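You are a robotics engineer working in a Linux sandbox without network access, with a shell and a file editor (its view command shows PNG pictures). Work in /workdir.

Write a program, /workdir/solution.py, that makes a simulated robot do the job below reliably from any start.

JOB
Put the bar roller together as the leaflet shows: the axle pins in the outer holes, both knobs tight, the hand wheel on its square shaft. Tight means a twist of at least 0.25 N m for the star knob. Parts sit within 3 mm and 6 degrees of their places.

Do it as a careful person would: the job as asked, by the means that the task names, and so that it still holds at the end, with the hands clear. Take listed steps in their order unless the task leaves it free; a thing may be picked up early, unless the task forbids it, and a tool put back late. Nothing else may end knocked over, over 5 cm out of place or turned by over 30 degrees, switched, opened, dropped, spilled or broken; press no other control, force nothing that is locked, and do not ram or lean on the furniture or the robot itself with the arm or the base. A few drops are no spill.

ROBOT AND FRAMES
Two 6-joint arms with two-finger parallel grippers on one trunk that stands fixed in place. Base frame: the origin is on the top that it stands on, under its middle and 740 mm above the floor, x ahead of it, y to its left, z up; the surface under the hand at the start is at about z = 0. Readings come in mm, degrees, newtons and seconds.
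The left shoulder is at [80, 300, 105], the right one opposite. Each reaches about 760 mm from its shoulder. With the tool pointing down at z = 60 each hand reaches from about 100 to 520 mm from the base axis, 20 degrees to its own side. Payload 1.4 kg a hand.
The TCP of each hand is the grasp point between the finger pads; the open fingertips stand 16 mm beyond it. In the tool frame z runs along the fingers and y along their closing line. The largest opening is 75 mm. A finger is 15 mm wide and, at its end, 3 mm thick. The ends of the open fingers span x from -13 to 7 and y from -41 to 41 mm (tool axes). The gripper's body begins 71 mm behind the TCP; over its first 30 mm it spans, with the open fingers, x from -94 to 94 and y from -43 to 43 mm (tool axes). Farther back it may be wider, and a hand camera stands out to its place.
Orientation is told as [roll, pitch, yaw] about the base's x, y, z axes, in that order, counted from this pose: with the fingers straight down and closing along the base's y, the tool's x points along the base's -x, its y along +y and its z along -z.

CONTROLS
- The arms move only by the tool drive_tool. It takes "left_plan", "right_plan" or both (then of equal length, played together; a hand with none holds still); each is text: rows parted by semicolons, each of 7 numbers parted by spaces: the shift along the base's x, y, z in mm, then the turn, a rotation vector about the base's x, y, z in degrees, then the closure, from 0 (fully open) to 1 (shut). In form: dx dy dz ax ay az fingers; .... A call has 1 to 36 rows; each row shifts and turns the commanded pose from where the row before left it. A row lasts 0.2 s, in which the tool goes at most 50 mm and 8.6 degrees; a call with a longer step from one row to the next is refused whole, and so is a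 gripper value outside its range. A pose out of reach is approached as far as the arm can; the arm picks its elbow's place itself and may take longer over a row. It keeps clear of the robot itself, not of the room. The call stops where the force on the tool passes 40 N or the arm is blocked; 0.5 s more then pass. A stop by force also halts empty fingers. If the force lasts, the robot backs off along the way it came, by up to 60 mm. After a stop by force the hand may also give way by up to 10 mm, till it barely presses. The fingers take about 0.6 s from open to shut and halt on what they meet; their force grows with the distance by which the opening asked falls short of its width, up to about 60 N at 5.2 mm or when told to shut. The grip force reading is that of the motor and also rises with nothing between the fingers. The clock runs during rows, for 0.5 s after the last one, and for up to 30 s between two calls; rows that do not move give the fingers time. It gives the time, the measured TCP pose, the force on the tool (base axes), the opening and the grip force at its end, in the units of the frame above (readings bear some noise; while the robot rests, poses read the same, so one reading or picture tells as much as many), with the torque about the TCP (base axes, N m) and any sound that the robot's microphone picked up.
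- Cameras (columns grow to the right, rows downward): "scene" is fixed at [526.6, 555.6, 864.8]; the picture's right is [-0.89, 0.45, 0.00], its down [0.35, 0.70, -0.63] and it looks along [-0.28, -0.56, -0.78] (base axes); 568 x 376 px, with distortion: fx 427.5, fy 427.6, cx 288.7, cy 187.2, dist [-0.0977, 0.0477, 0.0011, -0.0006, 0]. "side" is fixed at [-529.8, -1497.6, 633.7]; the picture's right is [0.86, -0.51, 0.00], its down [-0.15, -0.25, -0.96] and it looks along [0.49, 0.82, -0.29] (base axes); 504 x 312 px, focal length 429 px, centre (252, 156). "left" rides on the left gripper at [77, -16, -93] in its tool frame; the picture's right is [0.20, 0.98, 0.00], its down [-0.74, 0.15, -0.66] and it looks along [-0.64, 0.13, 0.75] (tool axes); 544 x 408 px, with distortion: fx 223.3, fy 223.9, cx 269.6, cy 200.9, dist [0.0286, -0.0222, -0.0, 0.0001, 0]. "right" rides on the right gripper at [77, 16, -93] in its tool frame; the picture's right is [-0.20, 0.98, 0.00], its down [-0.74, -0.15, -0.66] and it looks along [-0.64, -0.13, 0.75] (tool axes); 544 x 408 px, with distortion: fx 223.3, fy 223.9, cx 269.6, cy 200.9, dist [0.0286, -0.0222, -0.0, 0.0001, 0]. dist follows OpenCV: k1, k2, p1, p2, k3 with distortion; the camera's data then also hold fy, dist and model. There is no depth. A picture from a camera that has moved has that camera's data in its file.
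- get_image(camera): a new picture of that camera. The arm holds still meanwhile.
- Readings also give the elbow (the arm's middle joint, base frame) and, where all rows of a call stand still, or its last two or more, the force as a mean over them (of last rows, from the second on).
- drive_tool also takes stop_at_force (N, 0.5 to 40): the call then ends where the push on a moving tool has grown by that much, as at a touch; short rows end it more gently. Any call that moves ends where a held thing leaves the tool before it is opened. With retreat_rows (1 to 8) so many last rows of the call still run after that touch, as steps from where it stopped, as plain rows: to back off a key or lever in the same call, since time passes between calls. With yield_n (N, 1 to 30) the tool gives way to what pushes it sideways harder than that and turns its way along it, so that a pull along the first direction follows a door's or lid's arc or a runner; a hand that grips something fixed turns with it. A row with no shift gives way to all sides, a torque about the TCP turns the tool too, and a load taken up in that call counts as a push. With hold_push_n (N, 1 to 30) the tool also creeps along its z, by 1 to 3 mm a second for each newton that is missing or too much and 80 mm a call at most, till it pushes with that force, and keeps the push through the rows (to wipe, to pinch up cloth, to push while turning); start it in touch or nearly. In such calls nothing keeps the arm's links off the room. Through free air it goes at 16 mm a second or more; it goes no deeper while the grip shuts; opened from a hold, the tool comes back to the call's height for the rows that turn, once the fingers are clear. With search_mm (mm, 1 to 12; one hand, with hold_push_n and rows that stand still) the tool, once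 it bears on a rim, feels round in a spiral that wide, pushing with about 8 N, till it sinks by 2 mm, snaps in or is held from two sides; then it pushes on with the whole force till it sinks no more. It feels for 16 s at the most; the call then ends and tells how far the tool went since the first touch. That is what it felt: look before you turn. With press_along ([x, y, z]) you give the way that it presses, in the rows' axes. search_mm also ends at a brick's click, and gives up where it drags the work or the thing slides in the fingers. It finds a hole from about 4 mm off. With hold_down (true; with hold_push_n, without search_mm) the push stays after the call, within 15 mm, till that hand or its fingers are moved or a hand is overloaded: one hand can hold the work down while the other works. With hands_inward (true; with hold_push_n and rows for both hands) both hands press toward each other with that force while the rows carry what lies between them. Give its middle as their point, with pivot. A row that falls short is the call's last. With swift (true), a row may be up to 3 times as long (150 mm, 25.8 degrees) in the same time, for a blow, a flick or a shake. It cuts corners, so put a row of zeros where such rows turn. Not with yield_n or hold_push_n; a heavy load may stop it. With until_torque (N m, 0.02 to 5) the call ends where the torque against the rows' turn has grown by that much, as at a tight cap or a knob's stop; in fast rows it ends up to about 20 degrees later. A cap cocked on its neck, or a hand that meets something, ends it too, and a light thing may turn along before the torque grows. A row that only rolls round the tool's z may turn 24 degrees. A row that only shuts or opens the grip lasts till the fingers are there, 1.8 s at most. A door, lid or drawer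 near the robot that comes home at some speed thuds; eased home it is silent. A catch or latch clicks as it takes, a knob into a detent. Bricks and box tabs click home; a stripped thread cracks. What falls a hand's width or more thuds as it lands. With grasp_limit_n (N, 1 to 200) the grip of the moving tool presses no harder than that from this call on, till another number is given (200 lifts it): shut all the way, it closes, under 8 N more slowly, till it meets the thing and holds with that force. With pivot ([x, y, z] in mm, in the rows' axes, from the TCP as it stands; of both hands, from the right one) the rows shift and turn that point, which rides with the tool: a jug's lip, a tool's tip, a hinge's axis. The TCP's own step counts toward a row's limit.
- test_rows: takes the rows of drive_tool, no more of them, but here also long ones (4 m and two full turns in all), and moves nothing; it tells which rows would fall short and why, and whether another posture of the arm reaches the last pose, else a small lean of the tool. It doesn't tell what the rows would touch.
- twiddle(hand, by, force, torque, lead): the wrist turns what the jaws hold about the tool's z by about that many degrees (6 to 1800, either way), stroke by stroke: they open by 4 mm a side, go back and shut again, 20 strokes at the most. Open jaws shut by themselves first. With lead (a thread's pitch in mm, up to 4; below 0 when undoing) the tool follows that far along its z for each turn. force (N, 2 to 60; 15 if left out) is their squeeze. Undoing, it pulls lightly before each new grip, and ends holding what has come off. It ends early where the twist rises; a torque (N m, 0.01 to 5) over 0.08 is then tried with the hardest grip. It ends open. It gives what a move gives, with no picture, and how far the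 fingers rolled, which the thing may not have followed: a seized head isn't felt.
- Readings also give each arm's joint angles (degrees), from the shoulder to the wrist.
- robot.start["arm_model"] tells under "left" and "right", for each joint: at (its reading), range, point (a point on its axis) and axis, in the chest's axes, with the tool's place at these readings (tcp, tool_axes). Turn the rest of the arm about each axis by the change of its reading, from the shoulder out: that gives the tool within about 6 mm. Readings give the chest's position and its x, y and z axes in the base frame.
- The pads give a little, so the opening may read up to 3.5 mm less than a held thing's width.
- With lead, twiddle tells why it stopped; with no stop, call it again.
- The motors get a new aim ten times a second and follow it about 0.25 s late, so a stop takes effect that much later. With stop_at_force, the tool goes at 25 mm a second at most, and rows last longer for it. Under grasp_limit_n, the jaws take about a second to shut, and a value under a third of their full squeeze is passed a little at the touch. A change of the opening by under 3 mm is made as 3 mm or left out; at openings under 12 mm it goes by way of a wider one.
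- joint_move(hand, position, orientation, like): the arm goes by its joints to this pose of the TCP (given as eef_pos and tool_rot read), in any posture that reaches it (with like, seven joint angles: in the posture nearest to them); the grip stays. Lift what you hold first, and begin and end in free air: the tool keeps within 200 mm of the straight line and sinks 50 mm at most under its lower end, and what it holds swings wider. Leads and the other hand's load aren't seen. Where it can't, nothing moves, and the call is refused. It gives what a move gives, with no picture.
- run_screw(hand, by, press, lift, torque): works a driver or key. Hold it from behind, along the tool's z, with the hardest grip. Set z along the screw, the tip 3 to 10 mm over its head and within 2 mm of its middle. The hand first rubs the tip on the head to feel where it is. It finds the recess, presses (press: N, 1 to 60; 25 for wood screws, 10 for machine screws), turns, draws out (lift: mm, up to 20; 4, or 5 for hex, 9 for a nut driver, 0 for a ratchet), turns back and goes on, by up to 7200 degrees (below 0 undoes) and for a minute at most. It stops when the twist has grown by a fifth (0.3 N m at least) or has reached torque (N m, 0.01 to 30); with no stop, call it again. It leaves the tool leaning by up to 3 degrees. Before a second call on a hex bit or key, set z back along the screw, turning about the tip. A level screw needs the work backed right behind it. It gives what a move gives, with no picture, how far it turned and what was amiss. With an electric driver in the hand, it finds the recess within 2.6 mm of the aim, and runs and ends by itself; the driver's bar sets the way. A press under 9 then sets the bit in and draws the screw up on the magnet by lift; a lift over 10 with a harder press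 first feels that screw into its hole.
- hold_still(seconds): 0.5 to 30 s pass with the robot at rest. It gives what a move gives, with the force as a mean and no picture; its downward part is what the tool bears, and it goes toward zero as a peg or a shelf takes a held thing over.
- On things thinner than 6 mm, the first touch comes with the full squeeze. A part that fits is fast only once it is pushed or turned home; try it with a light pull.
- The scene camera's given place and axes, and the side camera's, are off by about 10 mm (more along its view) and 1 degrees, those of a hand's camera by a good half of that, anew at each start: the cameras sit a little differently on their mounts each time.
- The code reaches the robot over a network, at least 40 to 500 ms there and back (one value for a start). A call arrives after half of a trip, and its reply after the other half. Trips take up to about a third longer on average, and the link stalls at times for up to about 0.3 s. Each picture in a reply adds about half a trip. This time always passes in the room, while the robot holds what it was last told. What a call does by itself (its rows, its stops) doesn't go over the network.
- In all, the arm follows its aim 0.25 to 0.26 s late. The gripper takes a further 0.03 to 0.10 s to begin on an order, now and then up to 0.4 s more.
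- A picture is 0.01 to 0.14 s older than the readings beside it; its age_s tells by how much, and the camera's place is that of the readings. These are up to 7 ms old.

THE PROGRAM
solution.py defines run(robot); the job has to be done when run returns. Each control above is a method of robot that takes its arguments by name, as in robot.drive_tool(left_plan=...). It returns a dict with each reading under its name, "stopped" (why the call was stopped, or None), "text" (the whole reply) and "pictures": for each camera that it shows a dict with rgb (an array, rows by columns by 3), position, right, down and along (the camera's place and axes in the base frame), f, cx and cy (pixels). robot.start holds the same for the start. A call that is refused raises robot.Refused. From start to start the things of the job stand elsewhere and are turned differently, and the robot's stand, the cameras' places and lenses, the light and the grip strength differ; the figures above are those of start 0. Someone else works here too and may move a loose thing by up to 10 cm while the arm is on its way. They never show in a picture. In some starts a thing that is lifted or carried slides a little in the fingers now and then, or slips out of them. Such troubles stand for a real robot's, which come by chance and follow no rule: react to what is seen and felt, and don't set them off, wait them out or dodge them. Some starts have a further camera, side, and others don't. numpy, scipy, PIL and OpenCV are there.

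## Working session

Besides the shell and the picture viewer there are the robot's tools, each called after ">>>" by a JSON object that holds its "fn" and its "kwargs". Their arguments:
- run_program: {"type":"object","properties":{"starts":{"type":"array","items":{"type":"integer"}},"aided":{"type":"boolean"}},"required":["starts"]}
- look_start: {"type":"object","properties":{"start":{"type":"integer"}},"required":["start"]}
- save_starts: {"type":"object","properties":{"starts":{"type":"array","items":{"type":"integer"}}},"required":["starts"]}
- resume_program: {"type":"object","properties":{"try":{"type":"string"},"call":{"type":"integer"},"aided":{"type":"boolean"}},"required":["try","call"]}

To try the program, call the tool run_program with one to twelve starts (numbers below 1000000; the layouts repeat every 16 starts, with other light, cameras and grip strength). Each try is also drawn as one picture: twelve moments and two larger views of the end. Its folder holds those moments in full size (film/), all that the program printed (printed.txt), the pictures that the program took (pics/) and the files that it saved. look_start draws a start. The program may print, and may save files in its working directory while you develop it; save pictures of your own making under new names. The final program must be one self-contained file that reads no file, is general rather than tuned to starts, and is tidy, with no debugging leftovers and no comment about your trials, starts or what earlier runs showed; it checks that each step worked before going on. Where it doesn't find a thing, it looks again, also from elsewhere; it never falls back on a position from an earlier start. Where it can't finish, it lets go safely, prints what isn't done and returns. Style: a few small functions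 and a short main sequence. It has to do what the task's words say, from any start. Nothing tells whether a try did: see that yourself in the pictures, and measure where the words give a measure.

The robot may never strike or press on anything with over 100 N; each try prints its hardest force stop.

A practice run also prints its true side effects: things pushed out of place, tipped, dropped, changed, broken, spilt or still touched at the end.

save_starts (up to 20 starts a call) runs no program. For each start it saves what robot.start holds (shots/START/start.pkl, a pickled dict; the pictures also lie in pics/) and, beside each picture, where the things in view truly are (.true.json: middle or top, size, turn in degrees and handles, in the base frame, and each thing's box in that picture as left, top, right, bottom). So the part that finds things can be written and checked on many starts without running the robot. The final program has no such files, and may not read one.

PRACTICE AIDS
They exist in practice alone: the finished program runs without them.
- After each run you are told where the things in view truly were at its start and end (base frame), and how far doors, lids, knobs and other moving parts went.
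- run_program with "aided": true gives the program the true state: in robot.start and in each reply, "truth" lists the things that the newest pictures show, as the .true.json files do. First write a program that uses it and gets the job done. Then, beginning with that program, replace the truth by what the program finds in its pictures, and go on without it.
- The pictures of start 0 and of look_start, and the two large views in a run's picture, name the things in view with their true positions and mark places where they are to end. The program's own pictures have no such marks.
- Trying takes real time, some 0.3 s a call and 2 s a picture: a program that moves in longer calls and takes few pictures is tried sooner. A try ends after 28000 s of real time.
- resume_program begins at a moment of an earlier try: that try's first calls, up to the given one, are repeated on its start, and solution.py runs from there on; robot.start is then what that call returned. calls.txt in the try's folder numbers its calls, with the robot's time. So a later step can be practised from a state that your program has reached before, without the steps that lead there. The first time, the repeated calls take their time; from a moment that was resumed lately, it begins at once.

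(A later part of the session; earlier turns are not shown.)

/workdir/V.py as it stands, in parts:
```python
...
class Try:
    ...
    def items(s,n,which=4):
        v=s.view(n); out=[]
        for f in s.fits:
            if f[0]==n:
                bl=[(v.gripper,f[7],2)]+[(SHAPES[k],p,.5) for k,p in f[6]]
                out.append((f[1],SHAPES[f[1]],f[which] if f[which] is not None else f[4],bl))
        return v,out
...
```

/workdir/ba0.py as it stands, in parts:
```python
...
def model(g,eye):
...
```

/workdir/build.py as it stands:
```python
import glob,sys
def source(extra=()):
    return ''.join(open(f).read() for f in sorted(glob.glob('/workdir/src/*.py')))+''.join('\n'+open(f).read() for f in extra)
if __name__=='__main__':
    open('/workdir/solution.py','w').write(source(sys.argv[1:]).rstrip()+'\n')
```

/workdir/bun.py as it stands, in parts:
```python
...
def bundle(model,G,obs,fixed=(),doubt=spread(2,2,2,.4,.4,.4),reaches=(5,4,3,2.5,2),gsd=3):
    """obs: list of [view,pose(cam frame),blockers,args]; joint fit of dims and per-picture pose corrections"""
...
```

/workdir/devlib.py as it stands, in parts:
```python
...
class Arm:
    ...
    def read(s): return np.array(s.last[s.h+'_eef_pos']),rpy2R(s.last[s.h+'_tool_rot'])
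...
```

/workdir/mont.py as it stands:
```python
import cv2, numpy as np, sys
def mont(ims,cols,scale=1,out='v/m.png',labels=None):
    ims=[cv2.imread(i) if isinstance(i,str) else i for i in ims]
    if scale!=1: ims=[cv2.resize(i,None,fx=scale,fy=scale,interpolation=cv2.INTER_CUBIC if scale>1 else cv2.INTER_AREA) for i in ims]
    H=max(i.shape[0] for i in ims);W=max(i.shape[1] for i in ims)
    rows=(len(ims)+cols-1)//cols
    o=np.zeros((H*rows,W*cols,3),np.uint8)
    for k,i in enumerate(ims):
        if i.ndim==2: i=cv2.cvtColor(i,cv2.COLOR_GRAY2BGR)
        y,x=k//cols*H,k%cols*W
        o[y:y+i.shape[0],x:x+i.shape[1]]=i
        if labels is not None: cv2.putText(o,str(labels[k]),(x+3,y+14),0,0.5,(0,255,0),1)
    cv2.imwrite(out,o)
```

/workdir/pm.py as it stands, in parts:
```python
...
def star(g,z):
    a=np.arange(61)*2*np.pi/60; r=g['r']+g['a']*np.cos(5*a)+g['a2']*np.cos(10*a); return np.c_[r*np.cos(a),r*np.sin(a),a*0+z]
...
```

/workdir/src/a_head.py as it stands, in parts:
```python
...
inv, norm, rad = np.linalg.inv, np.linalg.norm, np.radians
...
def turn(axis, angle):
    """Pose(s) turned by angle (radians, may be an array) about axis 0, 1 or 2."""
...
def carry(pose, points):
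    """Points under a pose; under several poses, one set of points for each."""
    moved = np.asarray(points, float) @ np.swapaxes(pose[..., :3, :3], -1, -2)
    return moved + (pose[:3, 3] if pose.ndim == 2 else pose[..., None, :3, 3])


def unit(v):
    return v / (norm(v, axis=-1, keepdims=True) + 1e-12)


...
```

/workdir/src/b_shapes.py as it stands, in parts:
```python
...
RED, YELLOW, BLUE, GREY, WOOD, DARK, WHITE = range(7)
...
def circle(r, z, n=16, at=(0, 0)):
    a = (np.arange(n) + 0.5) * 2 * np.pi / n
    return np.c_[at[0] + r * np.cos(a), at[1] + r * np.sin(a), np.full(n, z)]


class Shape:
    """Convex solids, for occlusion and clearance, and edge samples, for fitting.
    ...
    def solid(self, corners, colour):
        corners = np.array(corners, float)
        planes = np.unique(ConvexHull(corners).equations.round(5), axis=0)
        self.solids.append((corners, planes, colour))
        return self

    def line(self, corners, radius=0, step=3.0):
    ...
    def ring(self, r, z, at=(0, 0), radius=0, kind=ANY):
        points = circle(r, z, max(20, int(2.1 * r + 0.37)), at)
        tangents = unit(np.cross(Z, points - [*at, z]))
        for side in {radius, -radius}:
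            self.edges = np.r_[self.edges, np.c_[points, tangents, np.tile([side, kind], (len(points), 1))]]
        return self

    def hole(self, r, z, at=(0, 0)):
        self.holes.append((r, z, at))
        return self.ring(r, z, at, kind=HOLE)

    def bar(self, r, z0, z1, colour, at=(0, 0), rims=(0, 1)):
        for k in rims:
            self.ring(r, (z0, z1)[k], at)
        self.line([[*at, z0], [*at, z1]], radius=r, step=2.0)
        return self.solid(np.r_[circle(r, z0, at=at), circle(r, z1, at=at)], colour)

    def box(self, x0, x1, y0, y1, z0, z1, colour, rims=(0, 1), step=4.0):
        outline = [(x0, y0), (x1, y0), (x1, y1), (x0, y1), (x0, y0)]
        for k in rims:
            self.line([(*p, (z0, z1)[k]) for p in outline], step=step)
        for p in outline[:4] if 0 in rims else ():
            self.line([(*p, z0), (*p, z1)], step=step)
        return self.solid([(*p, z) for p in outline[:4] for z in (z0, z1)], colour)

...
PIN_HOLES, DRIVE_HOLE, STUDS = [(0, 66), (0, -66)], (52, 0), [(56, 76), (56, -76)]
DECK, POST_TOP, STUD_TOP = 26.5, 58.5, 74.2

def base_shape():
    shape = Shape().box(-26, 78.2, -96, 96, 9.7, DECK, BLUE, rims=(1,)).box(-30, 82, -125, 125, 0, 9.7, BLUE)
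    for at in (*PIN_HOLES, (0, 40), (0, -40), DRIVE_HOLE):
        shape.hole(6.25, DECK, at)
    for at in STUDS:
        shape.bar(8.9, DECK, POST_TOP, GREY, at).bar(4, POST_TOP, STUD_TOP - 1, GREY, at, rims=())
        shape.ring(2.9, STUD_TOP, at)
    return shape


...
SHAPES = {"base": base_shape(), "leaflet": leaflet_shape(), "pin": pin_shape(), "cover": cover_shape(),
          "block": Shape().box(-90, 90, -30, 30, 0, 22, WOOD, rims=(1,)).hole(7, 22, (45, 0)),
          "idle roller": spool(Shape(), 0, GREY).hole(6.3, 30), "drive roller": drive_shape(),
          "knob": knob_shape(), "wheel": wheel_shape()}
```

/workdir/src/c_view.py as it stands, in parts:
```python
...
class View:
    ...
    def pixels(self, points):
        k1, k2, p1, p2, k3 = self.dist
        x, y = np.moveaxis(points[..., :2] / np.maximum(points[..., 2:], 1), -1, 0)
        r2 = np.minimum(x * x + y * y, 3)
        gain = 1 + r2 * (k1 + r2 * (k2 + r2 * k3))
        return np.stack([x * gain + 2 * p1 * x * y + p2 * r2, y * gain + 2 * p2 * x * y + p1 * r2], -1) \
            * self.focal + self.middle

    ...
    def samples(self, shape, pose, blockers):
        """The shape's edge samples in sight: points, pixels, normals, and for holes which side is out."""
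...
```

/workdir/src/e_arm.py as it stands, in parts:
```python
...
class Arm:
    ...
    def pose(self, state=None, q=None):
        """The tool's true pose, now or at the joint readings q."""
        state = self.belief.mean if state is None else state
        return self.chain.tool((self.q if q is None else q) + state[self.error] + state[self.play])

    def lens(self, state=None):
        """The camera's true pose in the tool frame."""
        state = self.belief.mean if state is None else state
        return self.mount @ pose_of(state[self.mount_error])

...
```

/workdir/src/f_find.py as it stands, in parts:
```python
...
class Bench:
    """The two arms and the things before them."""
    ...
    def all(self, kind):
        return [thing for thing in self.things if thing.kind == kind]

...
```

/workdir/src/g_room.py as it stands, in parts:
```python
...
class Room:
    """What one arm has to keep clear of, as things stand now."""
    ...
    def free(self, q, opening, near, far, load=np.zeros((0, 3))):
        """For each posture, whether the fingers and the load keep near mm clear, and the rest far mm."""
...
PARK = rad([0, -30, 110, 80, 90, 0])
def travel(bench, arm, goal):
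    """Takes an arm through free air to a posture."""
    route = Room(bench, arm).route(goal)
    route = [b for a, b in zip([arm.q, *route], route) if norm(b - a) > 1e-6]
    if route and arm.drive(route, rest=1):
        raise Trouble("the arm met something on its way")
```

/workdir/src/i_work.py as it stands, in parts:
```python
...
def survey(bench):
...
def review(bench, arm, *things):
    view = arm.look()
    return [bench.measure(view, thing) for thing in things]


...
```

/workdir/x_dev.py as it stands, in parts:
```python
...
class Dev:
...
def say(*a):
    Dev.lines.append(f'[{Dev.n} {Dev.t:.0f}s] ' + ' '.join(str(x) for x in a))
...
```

```bash
cd /workdir && RAW=1 G=0.7 BOX="(235,110,335,230)" SC=5 C=4 python3 V.py 009_start0 43,47,52,54,61,66,80,83 && echo ok
```

```text
ok
```

View /workdir/v/m.png

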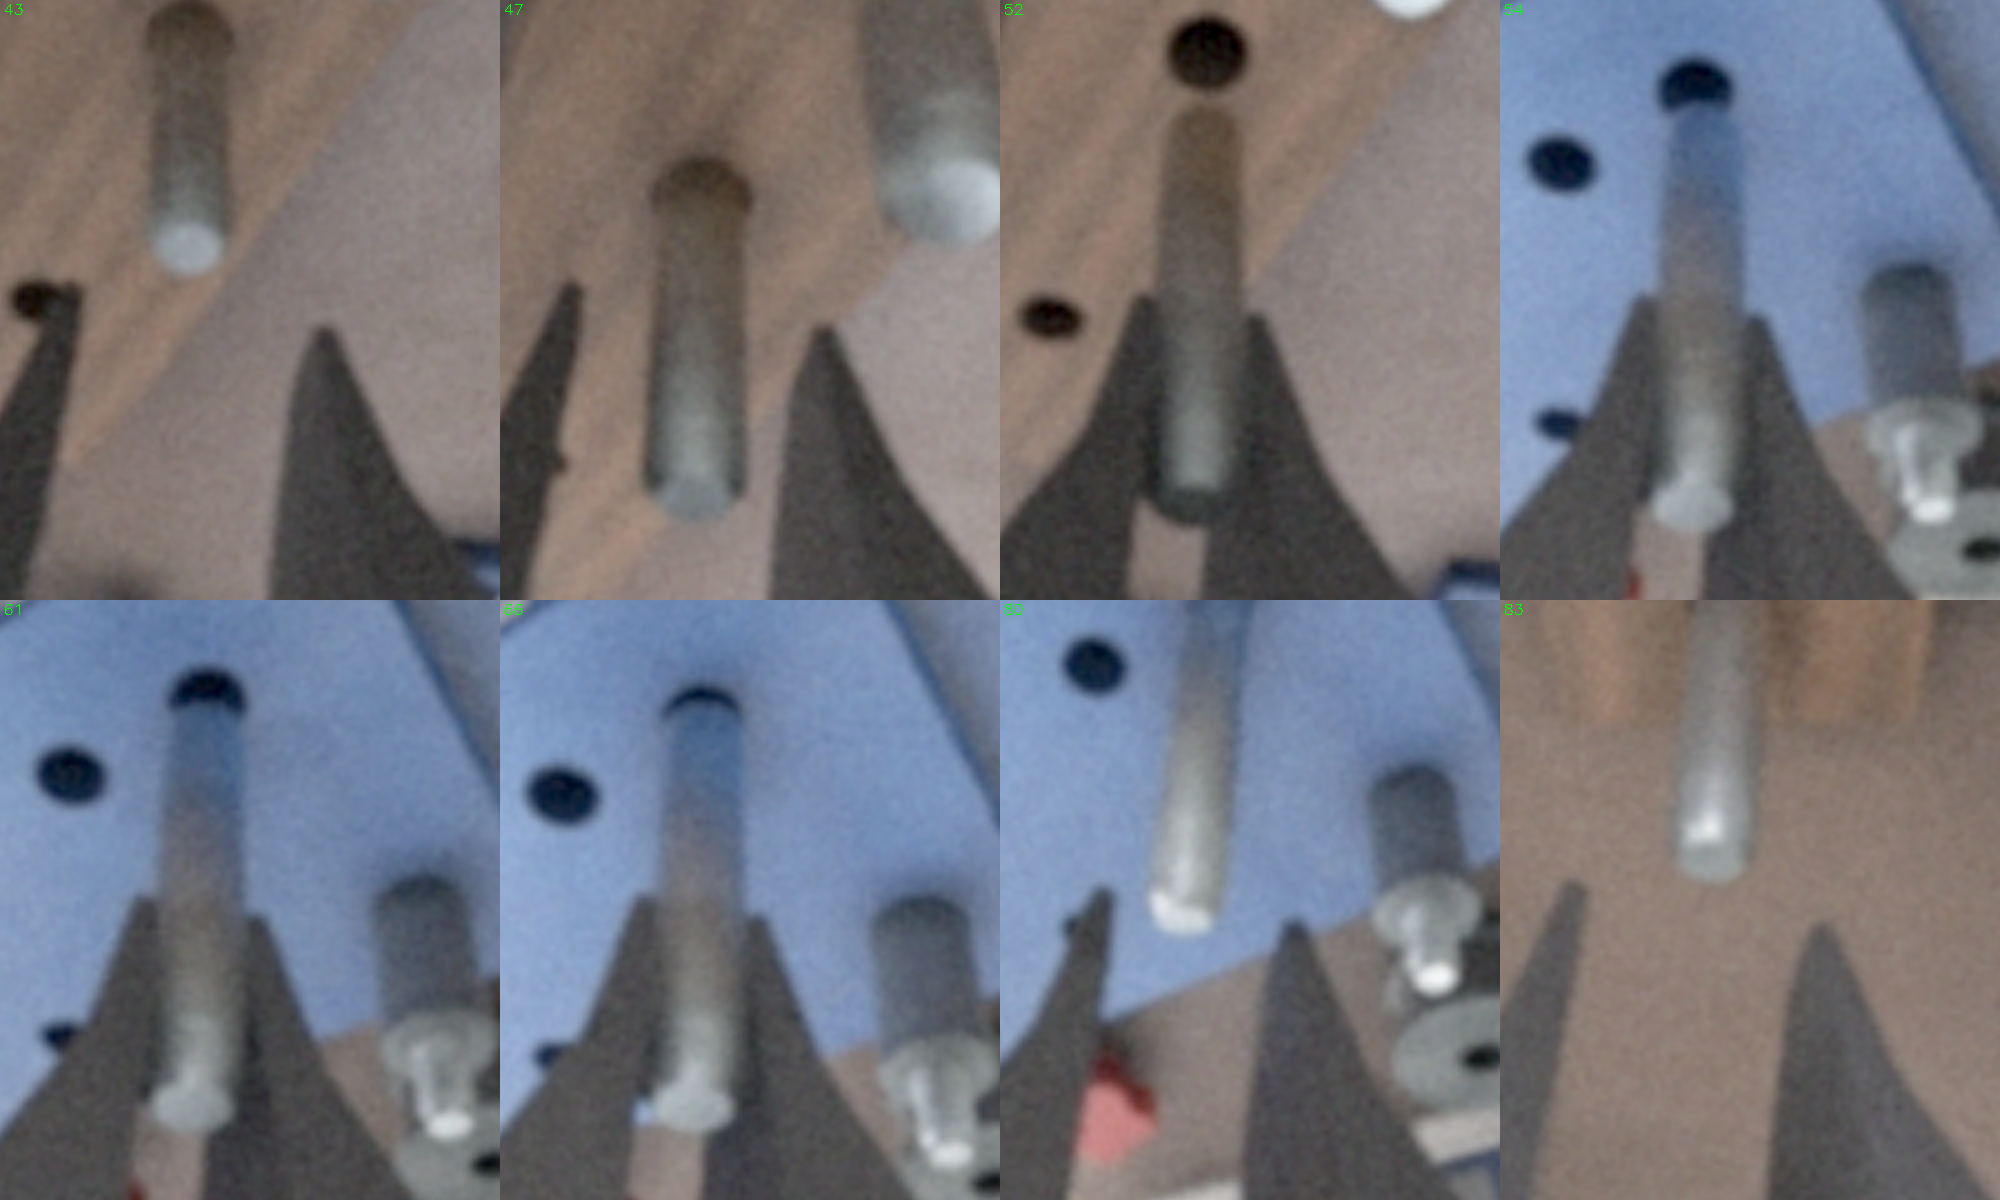

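```bash
cd /workdir && python3 - <<'E'
p='src/b_shapes.py'; s=open(p).read()
s=s.replace("DECK, POST_TOP, STUD_TOP = 26.5, 58.5, 74.2","DECK, POST_TOP, STUD_TOP = 28, 60, 75.7")
s=s.replace("96, 9.7, DECK","96, 11.2, DECK").replace("125, 0, 9.7, BLUE","125, 1.5, 11.2, BLUE")
open(p,'w').write(s)
E
cat > x_exp.py <<'E'
def experiment(robot):
    b=Bench(robot); survey(b); Dev.bench=b
    rng=np.random.default_rng(1)
    for t,c,dist in [(b.base,(26,0,30),230),(b.base,(56,76,60),120),(b.base,(0,-66,28),140),(b.all('cover')[0],(27,0,6),170),(b.all('wheel')[0],(0,0,20),140),(b.all('knob')[0],(0,0,15),120),(b.all('knob')[1],(0,0,15),120),
                     (b.all('idle roller')[0],(0,0,15),120),(b.all('drive roller')[0],(0,0,50),130),(b.all('pin')[0],(0,0,50),110)]:
        p=carry(t.pose(),c); best=[]
        for arm in b.arms:
            q=rng.uniform(rad([-100,-35,15,-20,40,-112]),rad([100,85,150,84,140,112]),(150000,6)); q[:,0]=np.arctan2(p[1]-arm.chain.foot[1],p[0]-arm.chain.foot[0])*arm.chain.sign+rng.normal(0,.25,len(q))
            cam=arm.pose(q=q)@arm.lens(); s=np.einsum('nij,j->ni',inv(cam)[:,:3,:3],p)+inv(cam)[:,:3,3]; d=norm(s,axis=1)
            ok=(np.abs(d-dist)<20)&(np.abs(s[:,0])<.25*s[:,2])&(s[:,1]<-.05*s[:,2])&(s[:,1]>-.55*s[:,2])
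            q,cam=q[ok],cam[ok]; ok=Room(b,arm).free(q,75,16,26); best.append((ok.sum(),arm,q[ok],unit(cam[ok,:3,3]-p)))
        n,arm,q,dirs=max(best,key=lambda x:x[0]); say('session',t.kind,n)
        if not n: continue
        for o in b.arms:
            if o is not arm and norm(o.aim-PARK)>.01: travel(b,o,PARK)
        ch=[int(np.argmin(dirs[:,2]))]
        while len(ch)<min(n,5): ch.append(int(np.argmin((dirs@dirs[ch].T).max(1))))
        for k in ch:
            try: travel(b,arm,q[k])
            except Trouble as e: say(e); continue
            say('SHOT',t.kind); review(b,arm,*([b.base] if t is b.base else [b.base,t]))
E
python3 build.py x_dev.py x_exp.py
```

```text
(no output)
```

>>> {"fn": "run_program", "kwargs": {"starts": [0,3,6,13], "aided": true}}

```text
start 0: the program ran to its end; ended at 327 s after 143 calls; force stops 0; side effects: none; picture: runs/012_start0/film.png
truly, at the start (base frame, mm): axle pin middle [202.0, 240.0, 39.0], turned -108.0 degrees; idle roller middle [332.0, 253.0, 15.0], turned -156.0 degrees; axle pin middle [188.0, 198.0, 39.0], turned -108.0 degrees; idle roller middle [451.0, -20.0, 15.0], turned -103.0 degrees; drive roller middle [203.0, -19.0, 51.0], turned 80.0 degrees; cover plate middle [304.0, -359.0, 15.0], turned -91.0 degrees; hand wheel middle [577.0, -326.0, 14.0], turned -169.0 degrees; star knob middle [435.0, -130.0, 11.0], turned 54.0 degrees; star knob middle [217.0, -253.0, 11.0], turned -2.0 degrees; axle block middle [182.0, 179.0, 11.0], turned -108.0 degrees; leaflet middle [601.0, 49.0, 133.0], turned -91.0 degrees
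truly, at the end (base frame, mm): axle pin middle [202.0, 240.0, 39.0], turned -108.0 degrees; idle roller middle [332.0, 253.0, 15.0], turned -156.0 degrees; axle pin middle [188.0, 198.0, 39.0], turned -108.0 degrees; idle roller middle [451.0, -20.0, 15.0], turned -103.0 degrees; drive roller middle [203.0, -19.0, 51.0], turned 80.0 degrees; cover plate middle [304.0, -359.0, 15.0], turned -91.0 degrees; hand wheel middle [577.0, -326.0, 14.0], turned -169.0 degrees; star knob middle [464.0, -222.0, 11.0], turned 43.0 degrees; star knob middle [217.0, -253.0, 11.0], turned -2.0 degrees; axle block middle [182.0, 179.0, 11.0], turned -108.0 degrees; leaflet middle [601.0, 49.0, 133.0], turned -91.0 degrees
calls 143 sim 327 s cpu 42 s

start 3: the program ran to its end; ended at 302 s after 134 calls; force stops 0; side effects: none; picture: runs/012_start3/film.png
truly, at the start (base frame, mm): axle pin middle [339.0, 171.0, 39.0], turned -108.0 degrees; idle roller middle [450.0, 74.0, 15.0], turned 152.0 degrees; axle pin middle [326.0, 128.0, 39.0], turned -108.0 degrees; idle roller middle [224.0, -119.0, 15.0], turned 173.0 degrees; drive roller middle [205.0, -28.0, 51.0], turned -173.0 degrees; cover plate middle [422.0, -366.0, 15.0], turned -92.0 degrees; hand wheel middle [590.0, -400.0, 14.0], turned -33.0 degrees; star knob middle [431.0, -8.0, 11.0], turned -29.0 degrees; star knob middle [191.0, -230.0, 11.0], turned -142.0 degrees; axle block middle [319.0, 109.0, 11.0], turned -108.0 degrees; leaflet middle [601.0, 4.0, 133.0], turned -88.0 degrees
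truly, at the end (base frame, mm): axle pin middle [339.0, 171.0, 39.0], turned -108.0 degrees; idle roller middle [450.0, 74.0, 15.0], turned 152.0 degrees; axle pin middle [326.0, 128.0, 39.0], turned -108.0 degrees; idle roller middle [182.0, -87.0, 15.0], turned 170.0 degrees; drive roller middle [205.0, -28.0, 51.0], turned -173.0 degrees; cover plate middle [422.0, -366.0, 15.0], turned -92.0 degrees; hand wheel middle [590.0, -400.0, 14.0], turned -33.0 degrees; star knob middle [431.0, -8.0, 11.0], turned -29.0 degrees; star knob middle [191.0, -230.0, 11.0], turned -142.0 degrees; axle block middle [319.0, 109.0, 11.0], turned -108.0 degrees; leaflet middle [601.0, 4.0, 133.0], turned -88.0 degrees
calls 134 sim 302 s cpu 41 s

start 6: the program ran to its end; ended at 367 s after 136 calls; force stops 0; side effects: none; picture: runs/012_start6/film.png
truly, at the start (base frame, mm): axle pin middle [219.0, 244.0, 39.0], turned -92.0 degrees; idle roller middle [334.0, 254.0, 15.0], turned 140.0 degrees; axle pin middle [217.0, 199.0, 39.0], turned -92.0 degrees; idle roller middle [243.0, 26.0, 15.0], turned 177.0 degrees; drive roller middle [104.0, 23.0, 51.0], turned 124.0 degrees; cover plate middle [267.0, -340.0, 15.0], turned -61.0 degrees; hand wheel middle [582.0, -230.0, 14.0], turned 11.0 degrees; star knob middle [124.0, -133.0, 11.0], turned 177.0 degrees; star knob middle [252.0, -64.0, 11.0], turned -140.0 degrees; axle block middle [217.0, 179.0, 11.0], turned -92.0 degrees; leaflet middle [607.0, 113.0, 133.0], turned -89.0 degrees
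truly, at the end (base frame, mm): axle pin middle [219.0, 244.0, 39.0], turned -92.0 degrees; idle roller middle [334.0, 254.0, 15.0], turned 140.0 degrees; axle pin middle [217.0, 199.0, 39.0], turned -92.0 degrees; idle roller middle [243.0, 26.0, 15.0], turned 177.0 degrees; drive roller middle [104.0, 23.0, 51.0], turned 124.0 degrees; cover plate middle [267.0, -340.0, 15.0], turned -61.0 degrees; hand wheel middle [582.0, -230.0, 14.0], turned 11.0 degrees; star knob middle [124.0, -133.0, 11.0], turned 177.0 degrees; star knob middle [252.0, -64.0, 11.0], turned -140.0 degrees; axle block middle [217.0, 179.0, 11.0], turned -92.0 degrees; leaflet middle [607.0, 113.0, 133.0], turned -89.0 degrees
calls 136 sim 367 s cpu 42 s

start 13: the program ran to its end; ended at 320 s after 133 calls; force stops 0; side effects: none; picture: runs/012_start13/film.png
truly, at the start (base frame, mm): axle pin middle [219.0, 144.0, 39.0], turned -127.0 degrees; idle roller middle [332.0, 127.0, 15.0], turned 2.0 degrees; axle pin middle [192.0, 109.0, 39.0], turned -127.0 degrees; idle roller middle [132.0, -181.0, 15.0], turned 174.0 degrees; drive roller middle [396.0, 7.0, 51.0], turned -3.0 degrees; cover plate middle [329.0, -459.0, 15.0], turned 75.0 degrees; hand wheel middle [515.0, -411.0, 14.0], turned -165.0 degrees; star knob middle [459.0, -197.0, 11.0], turned 48.0 degrees; star knob middle [214.0, -349.0, 11.0], turned 123.0 degrees; axle block middle [179.0, 93.0, 11.0], turned -127.0 degrees; leaflet middle [604.0, -31.0, 133.0], turned -92.0 degrees
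truly, at the end (base frame, mm): axle pin middle [219.0, 144.0, 39.0], turned -127.0 degrees; idle roller middle [332.0, 127.0, 15.0], turned 2.0 degrees; axle pin middle [192.0, 109.0, 39.0], turned -127.0 degrees; idle roller middle [132.0, -181.0, 15.0], turned 174.0 degrees; drive roller middle [396.0, 7.0, 51.0], turned -3.0 degrees; cover plate middle [329.0, -459.0, 15.0], turned 75.0 degrees; hand wheel middle [515.0, -411.0, 14.0], turned -165.0 degrees; star knob middle [459.0, -197.0, 11.0], turned 48.0 degrees; star knob middle [214.0, -349.0, 11.0], turned 123.0 degrees; axle block middle [179.0, 93.0, 11.0], turned -127.0 degrees
calls 133 sim 320 s cpu 42 s
```

```bash
cd /workdir && cat > shots.py <<'E'
from V import *
import re
def shots(d,kind):
    return [int(m.group(1))+1 for l in open(f'runs/{d}/log.txt') if (m:=re.match(r'\[(\d+) .*SHOT '+kind,l))]
def crop(T,n,kind,size=400,marks=True,gam=.8,shape=None,pose=None):
    v,it=T.items(n); it=[i for i in it if i[0]==kind][0]; sh=shape or SHAPES[kind]; P=it[2] if pose is None else pose
    px=v.pixels(carry(P,sh.skin)); lo,hi=px.min(0),px.max(0); c=(lo+hi)/2; r=(hi-lo).max()/2*1.1+4; s=size/(2*r)
    M=np.array([[s,0,size/2-s*c[0]],[0,s,size/2-s*c[1]]]); im=cv2.warpAffine(v.rgb[:,:,::-1],M,(size,size),flags=cv2.INTER_CUBIC); im=(255*(im/255.)**gam).astype(np.uint8)
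    if marks:
        for u in v.samples(sh,P,it[3])[1]: cv2.circle(im,tuple(np.int32(np.rint(M@[*u,1]))),1,(0,255,0),-1)
    return im
if __name__=='__main__':
    kind=sys.argv[1]; ims=[]
    for d in sys.argv[2].split(','):
        T=Try(d); ns=shots(d,kind)[:5]
        ims+=[crop(T,n,kind,int(os.environ.get('S',380)),marks=not os.environ.get('RAW')) for n in ns]
    mont(ims,5)
E
RAW=1 python3 shots.py wheel 012_start0,012_start6,012_start13
```

```text
(no output)
```

View /workdir/v/m.png

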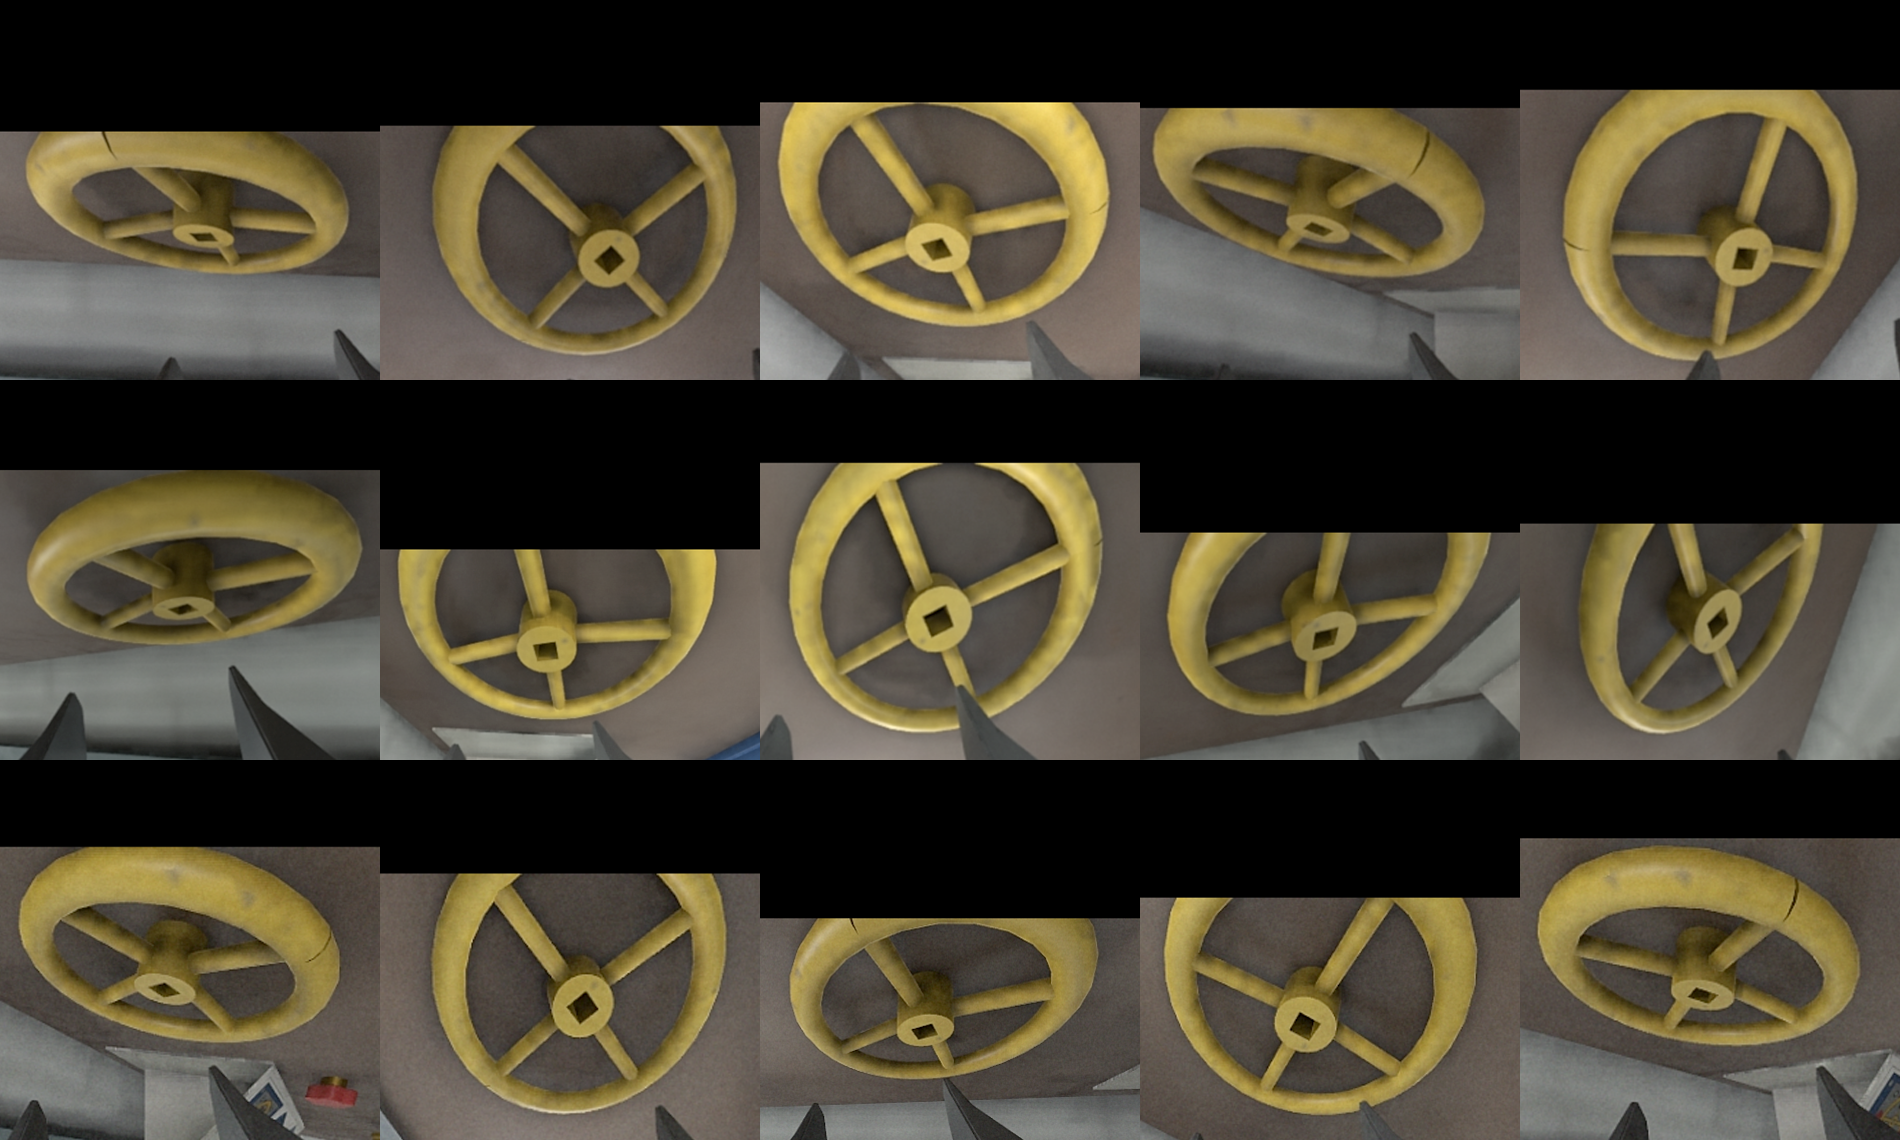

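```bash
cd /workdir && python3 - <<'E'
from shots import *
ims=[]
for kind,d in (('knob','012_start13'),('drive roller','012_start13'),('idle roller','012_start6'),('pin','012_start6'),('cover','012_start6')):
    T=Try(d); ns=shots(d,kind)[:5]; ims+=[crop(T,n,kind,340,marks=False) for n in ns]+[np.zeros((9,9,3),np.uint8)]*(5-len(ns))
mont(ims,5)
E
```

```text
(no output)
```

View /workdir/v/m.png

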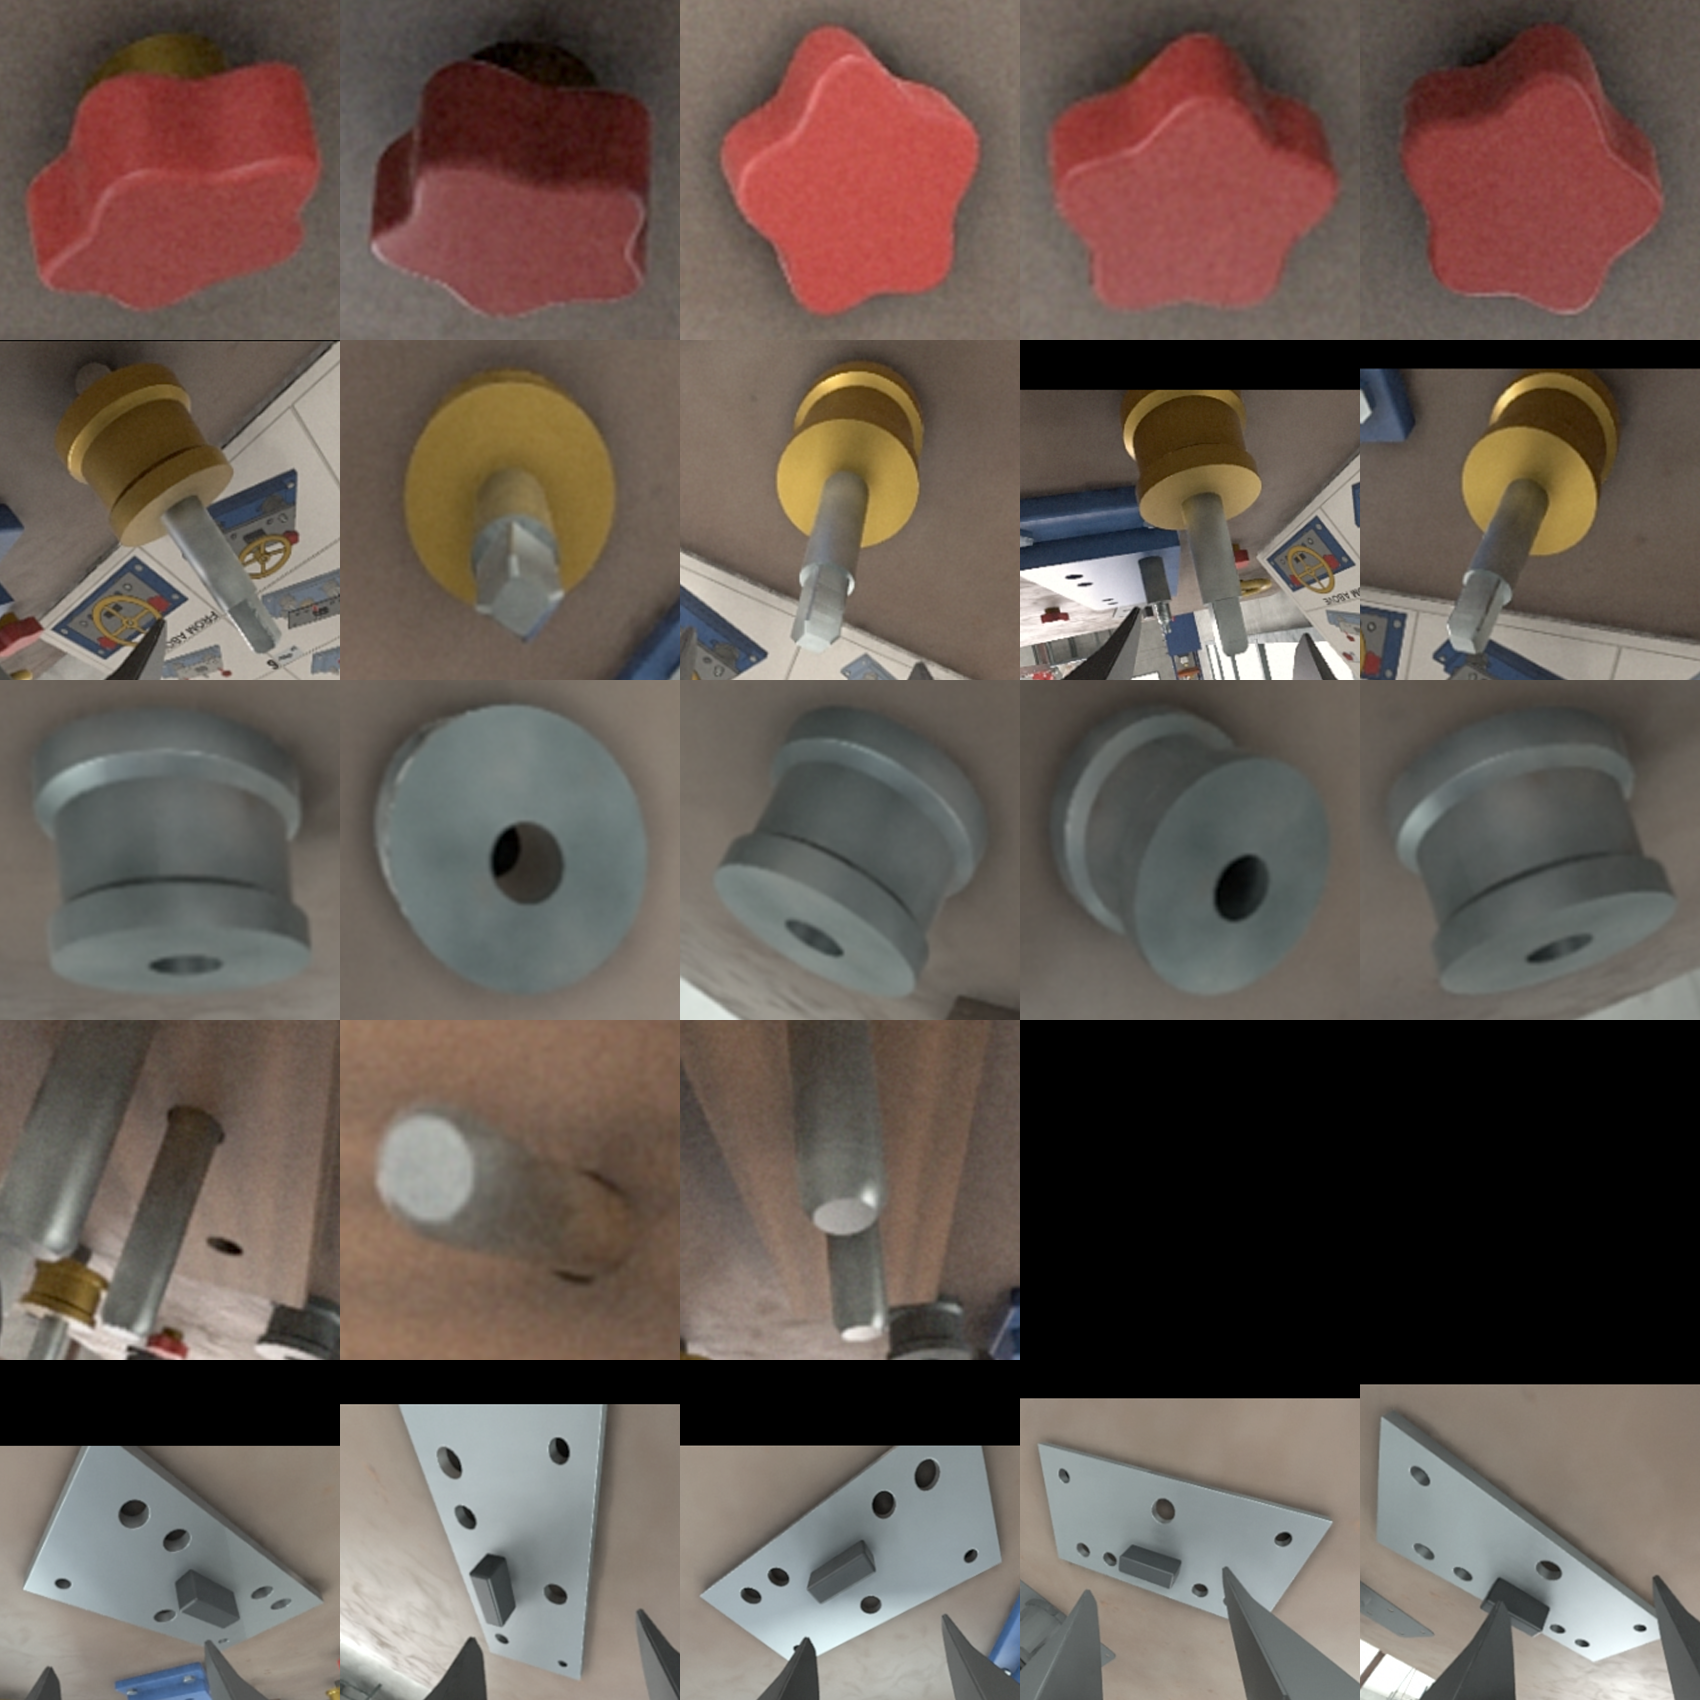

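```bash
cd /workdir && cat > dims.py <<'E'
from shots import *
from bun import bundle
TR={}
def obs_of(kind,ds,every=False,maxd=330):
    out=[]
    for d in ds:
        T=TR.setdefault(d,None) or Try(d); TR[d]=T
        for n in ([n for n in T.views if n>40] if every else shots(d,kind)):
            v,it=T.items(n)
            for i in it:
                if i[0]==kind and norm(i[2][:3,3])<maxd: out.append([v,i[2],i[3],(),(T,n)])
    return out
def run(kind,model,G,fixed,obs,k=5,**kw):
    G,poses,d=bundle(model,G,[o[:4] for o in obs],fixed,**kw); print('pose corr mean',d.mean(0),'sd',d.std(0),len(obs))
    mont([crop(*o[4],kind,450,shape=model(G),pose=p) for o,p in list(zip(obs,poses))[::max(1,len(obs)//8)][:8]],4); return G
DS=['012_start0','012_start3','012_start6','012_start13']
def wheel(G):
    s=Shape().bar(G['hub'],G['z0'],G['top'],YELLOW); s.line(circle(G['sq']*2**.5,G['top'],4)[[0,1,2,3,0]],step=1.45)
    s.ring(60,0,radius=1); n=len(s.edges)-252; e=s.edges[n:]; e[:,:2]*=G['R']/60; e[:,2]=G['zr']; e[:,6]*=G['r']
    sec=circle(1,0,8)[:,[0,2,1]]
    for k in range(4):
        sp=turn(2,k*np.pi/2); s.line(carry(sp,[(0,14,G['zs0']),(0,52,G['zs1'])]),radius=G['rs'],step=2)
        s.solid(carry(sp,np.r_[G['rs']*sec+[0,10,G['zs0']],G['rs']*sec+[0,60,G['zs1']]]),YELLOW)
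    for k in range(16): s.solid(np.concatenate([carry(turn(2,(k+j)*np.pi/8),G['r']*sec+[G['R'],0,G['zr']]) for j in (0,1)]),YELLOW)
    return s
def spool2(s,G,z,c):
    s.bar(G['R'],z,z+G['f'],c).bar(G['w'],z+G['f']+G['b'],z+G['h']-G['f']-G['b'],c)
    s.bar(G['R'],z+G['h']-G['f'],z+G['h'],c)
    for a,b in ((z+G['f'],z+G['f']+G['b']),(z+G['h']-G['f'],z+G['h']-G['f']-G['b'])): s.solid(np.r_[circle(G['R'],a),circle(G['w'],b)],c)
    return s
def idle(G): return spool2(Shape(),G,0,GREY).hole(G['bore'],G['h'])
def drive(G):
    s=spool2(Shape().bar(G['stub'],G['c0'],G['z'],GREY,rims=(0,)),G,G['z'],YELLOW).bar(G['rs'],G['z']+G['h'],G['zq'],GREY); a=G['a']; t=G['t']
    s.box(-a,a,-a,a,G['zq'],G['zt'],GREY,rims=(0,),step=1.5); s.line(circle(t*2**.5,G['top'],4)[[0,1,2,3,0]],step=1.2)
    return s.solid(np.r_[circle(a*2**.5,G['zt'],4),circle(t*2**.5,G['top'],4)],GREY)
def knob(G):
    a=rad(np.arange(-24,337,6)); star=(G['r']+G['a']*np.cos(5*a)+G['a2']*np.cos(10*a))[:,None]*np.c_[np.cos(a),np.sin(a),0*a]
    s=Shape().bar(G['boss'],0,G['z'],YELLOW,rims=(0,)).line(star+G['top']*Z).line(star+G['z']*Z)
    for k in range(0,60,12): s.solid([p+z*Z for p in (*star[k:k+9],0*Z) for z in (G['z'],G['top'])],RED)
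    return s.solid(np.r_[circle(14.5,G['z']),circle(14.5,G['top'])],RED)
def pin(G):
    s=Shape().bar(G['r'],G['c'],68-G['c'],GREY,rims=(0,)).ring(G['t'],G['top']); return s.solid(np.r_[circle(G['r'],68-G['c']),circle(G['t'],G['top'])],GREY)
def cover(G):
    s=Shape().box(G['x0'],G['x1'],-G['y'],G['y'],0,G['t'],GREY,rims=(1,)).box(G['hx0'],G['hx1'],-G['hy'],G['hy'],G['t'],G['hz'],DARK,step=2.5)
    for y in (G['yo'],-G['yo'],G['yi'],-G['yi']): s.hole(G['rp'],G['t'],(0,y))
    return s.hole(G['rd'],G['t'],(G['xd'],0)).hole(G['rs'],G['t'],(G['xs'],G['ys'])).hole(G['rs'],G['t'],(G['xs'],-G['ys']))
def base(G):
    s=Shape().box(G['x0'],G['x1'],-G['y'],G['y'],G['zl'],G['deck'],BLUE,rims=(1,)).box(G['X0'],G['X1'],-G['Y'],G['Y'],G['z0'],G['zl'],BLUE)
    for at in ((0,G['yo']),(0,-G['yo']),(0,G['yi']),(0,-G['yi']),(G['xd'],0)): s.hole(G['rh'],G['deck'],at)
    for at in ((G['xs'],G['ys']),(G['xs'],-G['ys'])):
        s.bar(G['rp'],G['deck'],G['post'],GREY,at).bar(G['rs'],G['post'],G['top']-1,GREY,at,rims=()).ring(G['rt'],G['top'],at)
    return s
M={'wheel':(wheel,dict(hub=12,z0=0,top=26,sq=5.4,R=60,zr=20,r=7,zs0=16,zs1=20,rs=3.8),('z0','R')),
 'idle roller':(idle,dict(R=22,f=6,b=2,w=19,h=30,bore=6.3),('h',)),
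 'drive roller':(drive,dict(R=22,f=6,b=2,w=19,h=30,stub=6,c0=1.5,z=14.5,rs=7.5,zq=81,a=5,t=3.6,zt=98,top=101),('h','top','f','b')),
 'knob':(knob,dict(r=16.9,a=2.1,a2=0,boss=10,z=10,top=22),('top',)),
 'pin':(pin,dict(r=6,c=2,t=4.3,top=68),('top',)),
 'cover':(cover,dict(x0=-18,x1=72,y=94,t=6,hx0=8.5,hx1=21.5,hy=20,hz=30,yo=66,yi=40,rp=6.75,rd=8.25,xd=52,rs=4.6,xs=56,ys=76),('yo','t')),
 'base':(base,dict(x0=-26,x1=78.2,y=96,zl=11.2,deck=28,X0=-30,X1=82,Y=125,z0=1.5,yo=66,yi=40,xd=52,rh=6.25,xs=56,ys=76,rp=8.9,post=60,rs=4,top=75.7,rt=2.9),('yo','deck'))}
if __name__=='__main__':
    for kind in sys.argv[1:]:
        obs=obs_of(kind,DS); print(kind); run(kind,*M[kind],obs,reaches=(6,5,4,3,2.5,2)); os.system(f'cp v/m.png "v/{kind[:4]}.png"')
E
time python3 dims.py wheel "idle roller" "drive roller" knob pin cover base 2>&1 | cut -c1-420
```

```text
wheel
support 0.33 hub=12.08(0.05) top=25.20(0.18) sq=5.26(0.05) zr=19.17(0.18) r=6.29(0.02) zs0=15.94(0.18) zs1=20.28(0.19) rs=3.69(0.02)
pose corr mean [-0.06 -0.91 -0.71 -0.1   0.08 -0.09] sd [1.9  1.94 2.19 0.67 0.73 0.53] 20
idle roller
support 0.65 R=21.88(0.06) f=5.92(0.05) b=2.07(0.07) w=19.42(0.06) bore=6.40(0.04)
pose corr mean [-0.2  -0.07  0.14  0.15  0.24  0.  ] sd [0.25 0.44 0.45 0.16 0.17 0.  ] 17
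drive roller
support 0.71 R=21.94(0.06) w=19.47(0.06) stub=5.89(0.26) c0=1.16(0.41) z=15.07(0.15) rs=7.43(0.03) zq=81.05(0.08) a=4.76(0.02) t=3.49(0.03) zt=98.00(3.00)
pose corr mean [-0.09  0.06  0.66  0.17  0.28  0.04] sd [0.68 0.64 1.14 0.35 0.18 0.13] 19
knob
support 0.72 r=16.94(0.05) a=2.19(0.02) a2=0.04(0.02) boss=9.47(0.09) z=10.47(0.06)
pose corr mean [-0.06 -0.07 -0.2   0.2   0.03  0.04] sd [0.3  0.32 0.37 0.17 0.2  0.08] 33
pin
support 0.71 r=5.94(0.03) c=2.00(3.00) t=4.22(0.04)
pose corr mean [-0.19  0.49  0.27 -0.05 -0.05  0.  ] sd [0.74 1.12 0.71 0.09 0.14 0.  ] 18
cover
support 0.82 x0=-17.97(0.04) x1=72.01(0.08) y=93.95(0.07) hx0=8.37(0.05) hx1=21.43(0.06) hy=20.42(0.04) hz=27.60(0.06) yi=40.03(0.05) rp=6.77(0.02) rd=8.25(0.04) xd=52.08(0.08) rs=4.68(0.04) xs=56.03(0.08) ys=76.02(0.07)
pose corr mean [-0.2   0.24  1.28 -0.04  0.2  -0.08] sd [0.87 0.84 1.3  0.29 0.57 0.23] 20
base
support 0.87 x0=-26.10(0.03) x1=78.15(0.05) y=96.07(0.05) zl=10.92(0.04) X0=-30.02(0.04) X1=81.94(0.06) Y=125.05(0.06) z0=1.26(0.06) yi=39.99(0.03) xd=52.01(0.05) rh=6.29(0.01) xs=56.03(0.04) ys=76.00(0.04) rp=8.92(0.01) post=60.00(0.04) rs=3.91(0.02) top=75.57(0.04) rt=2.93(0.02)
pose corr mean [ 0.04  0.05 -0.03  0.02 -0.01 -0.01] sd [0.14 0.13 0.12 0.09 0.09 0.05] 60
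real	0m19.951s
user	0m19.954s
sys	0m0.206s
```

```bash
cd /workdir && python3 -c "
from mont import *
a=[cv2.imread('v/%s.png'%k)[:450] for k in ('whee','driv','cove','base')]
mont(a,1)"
```

```text
(no output)
```

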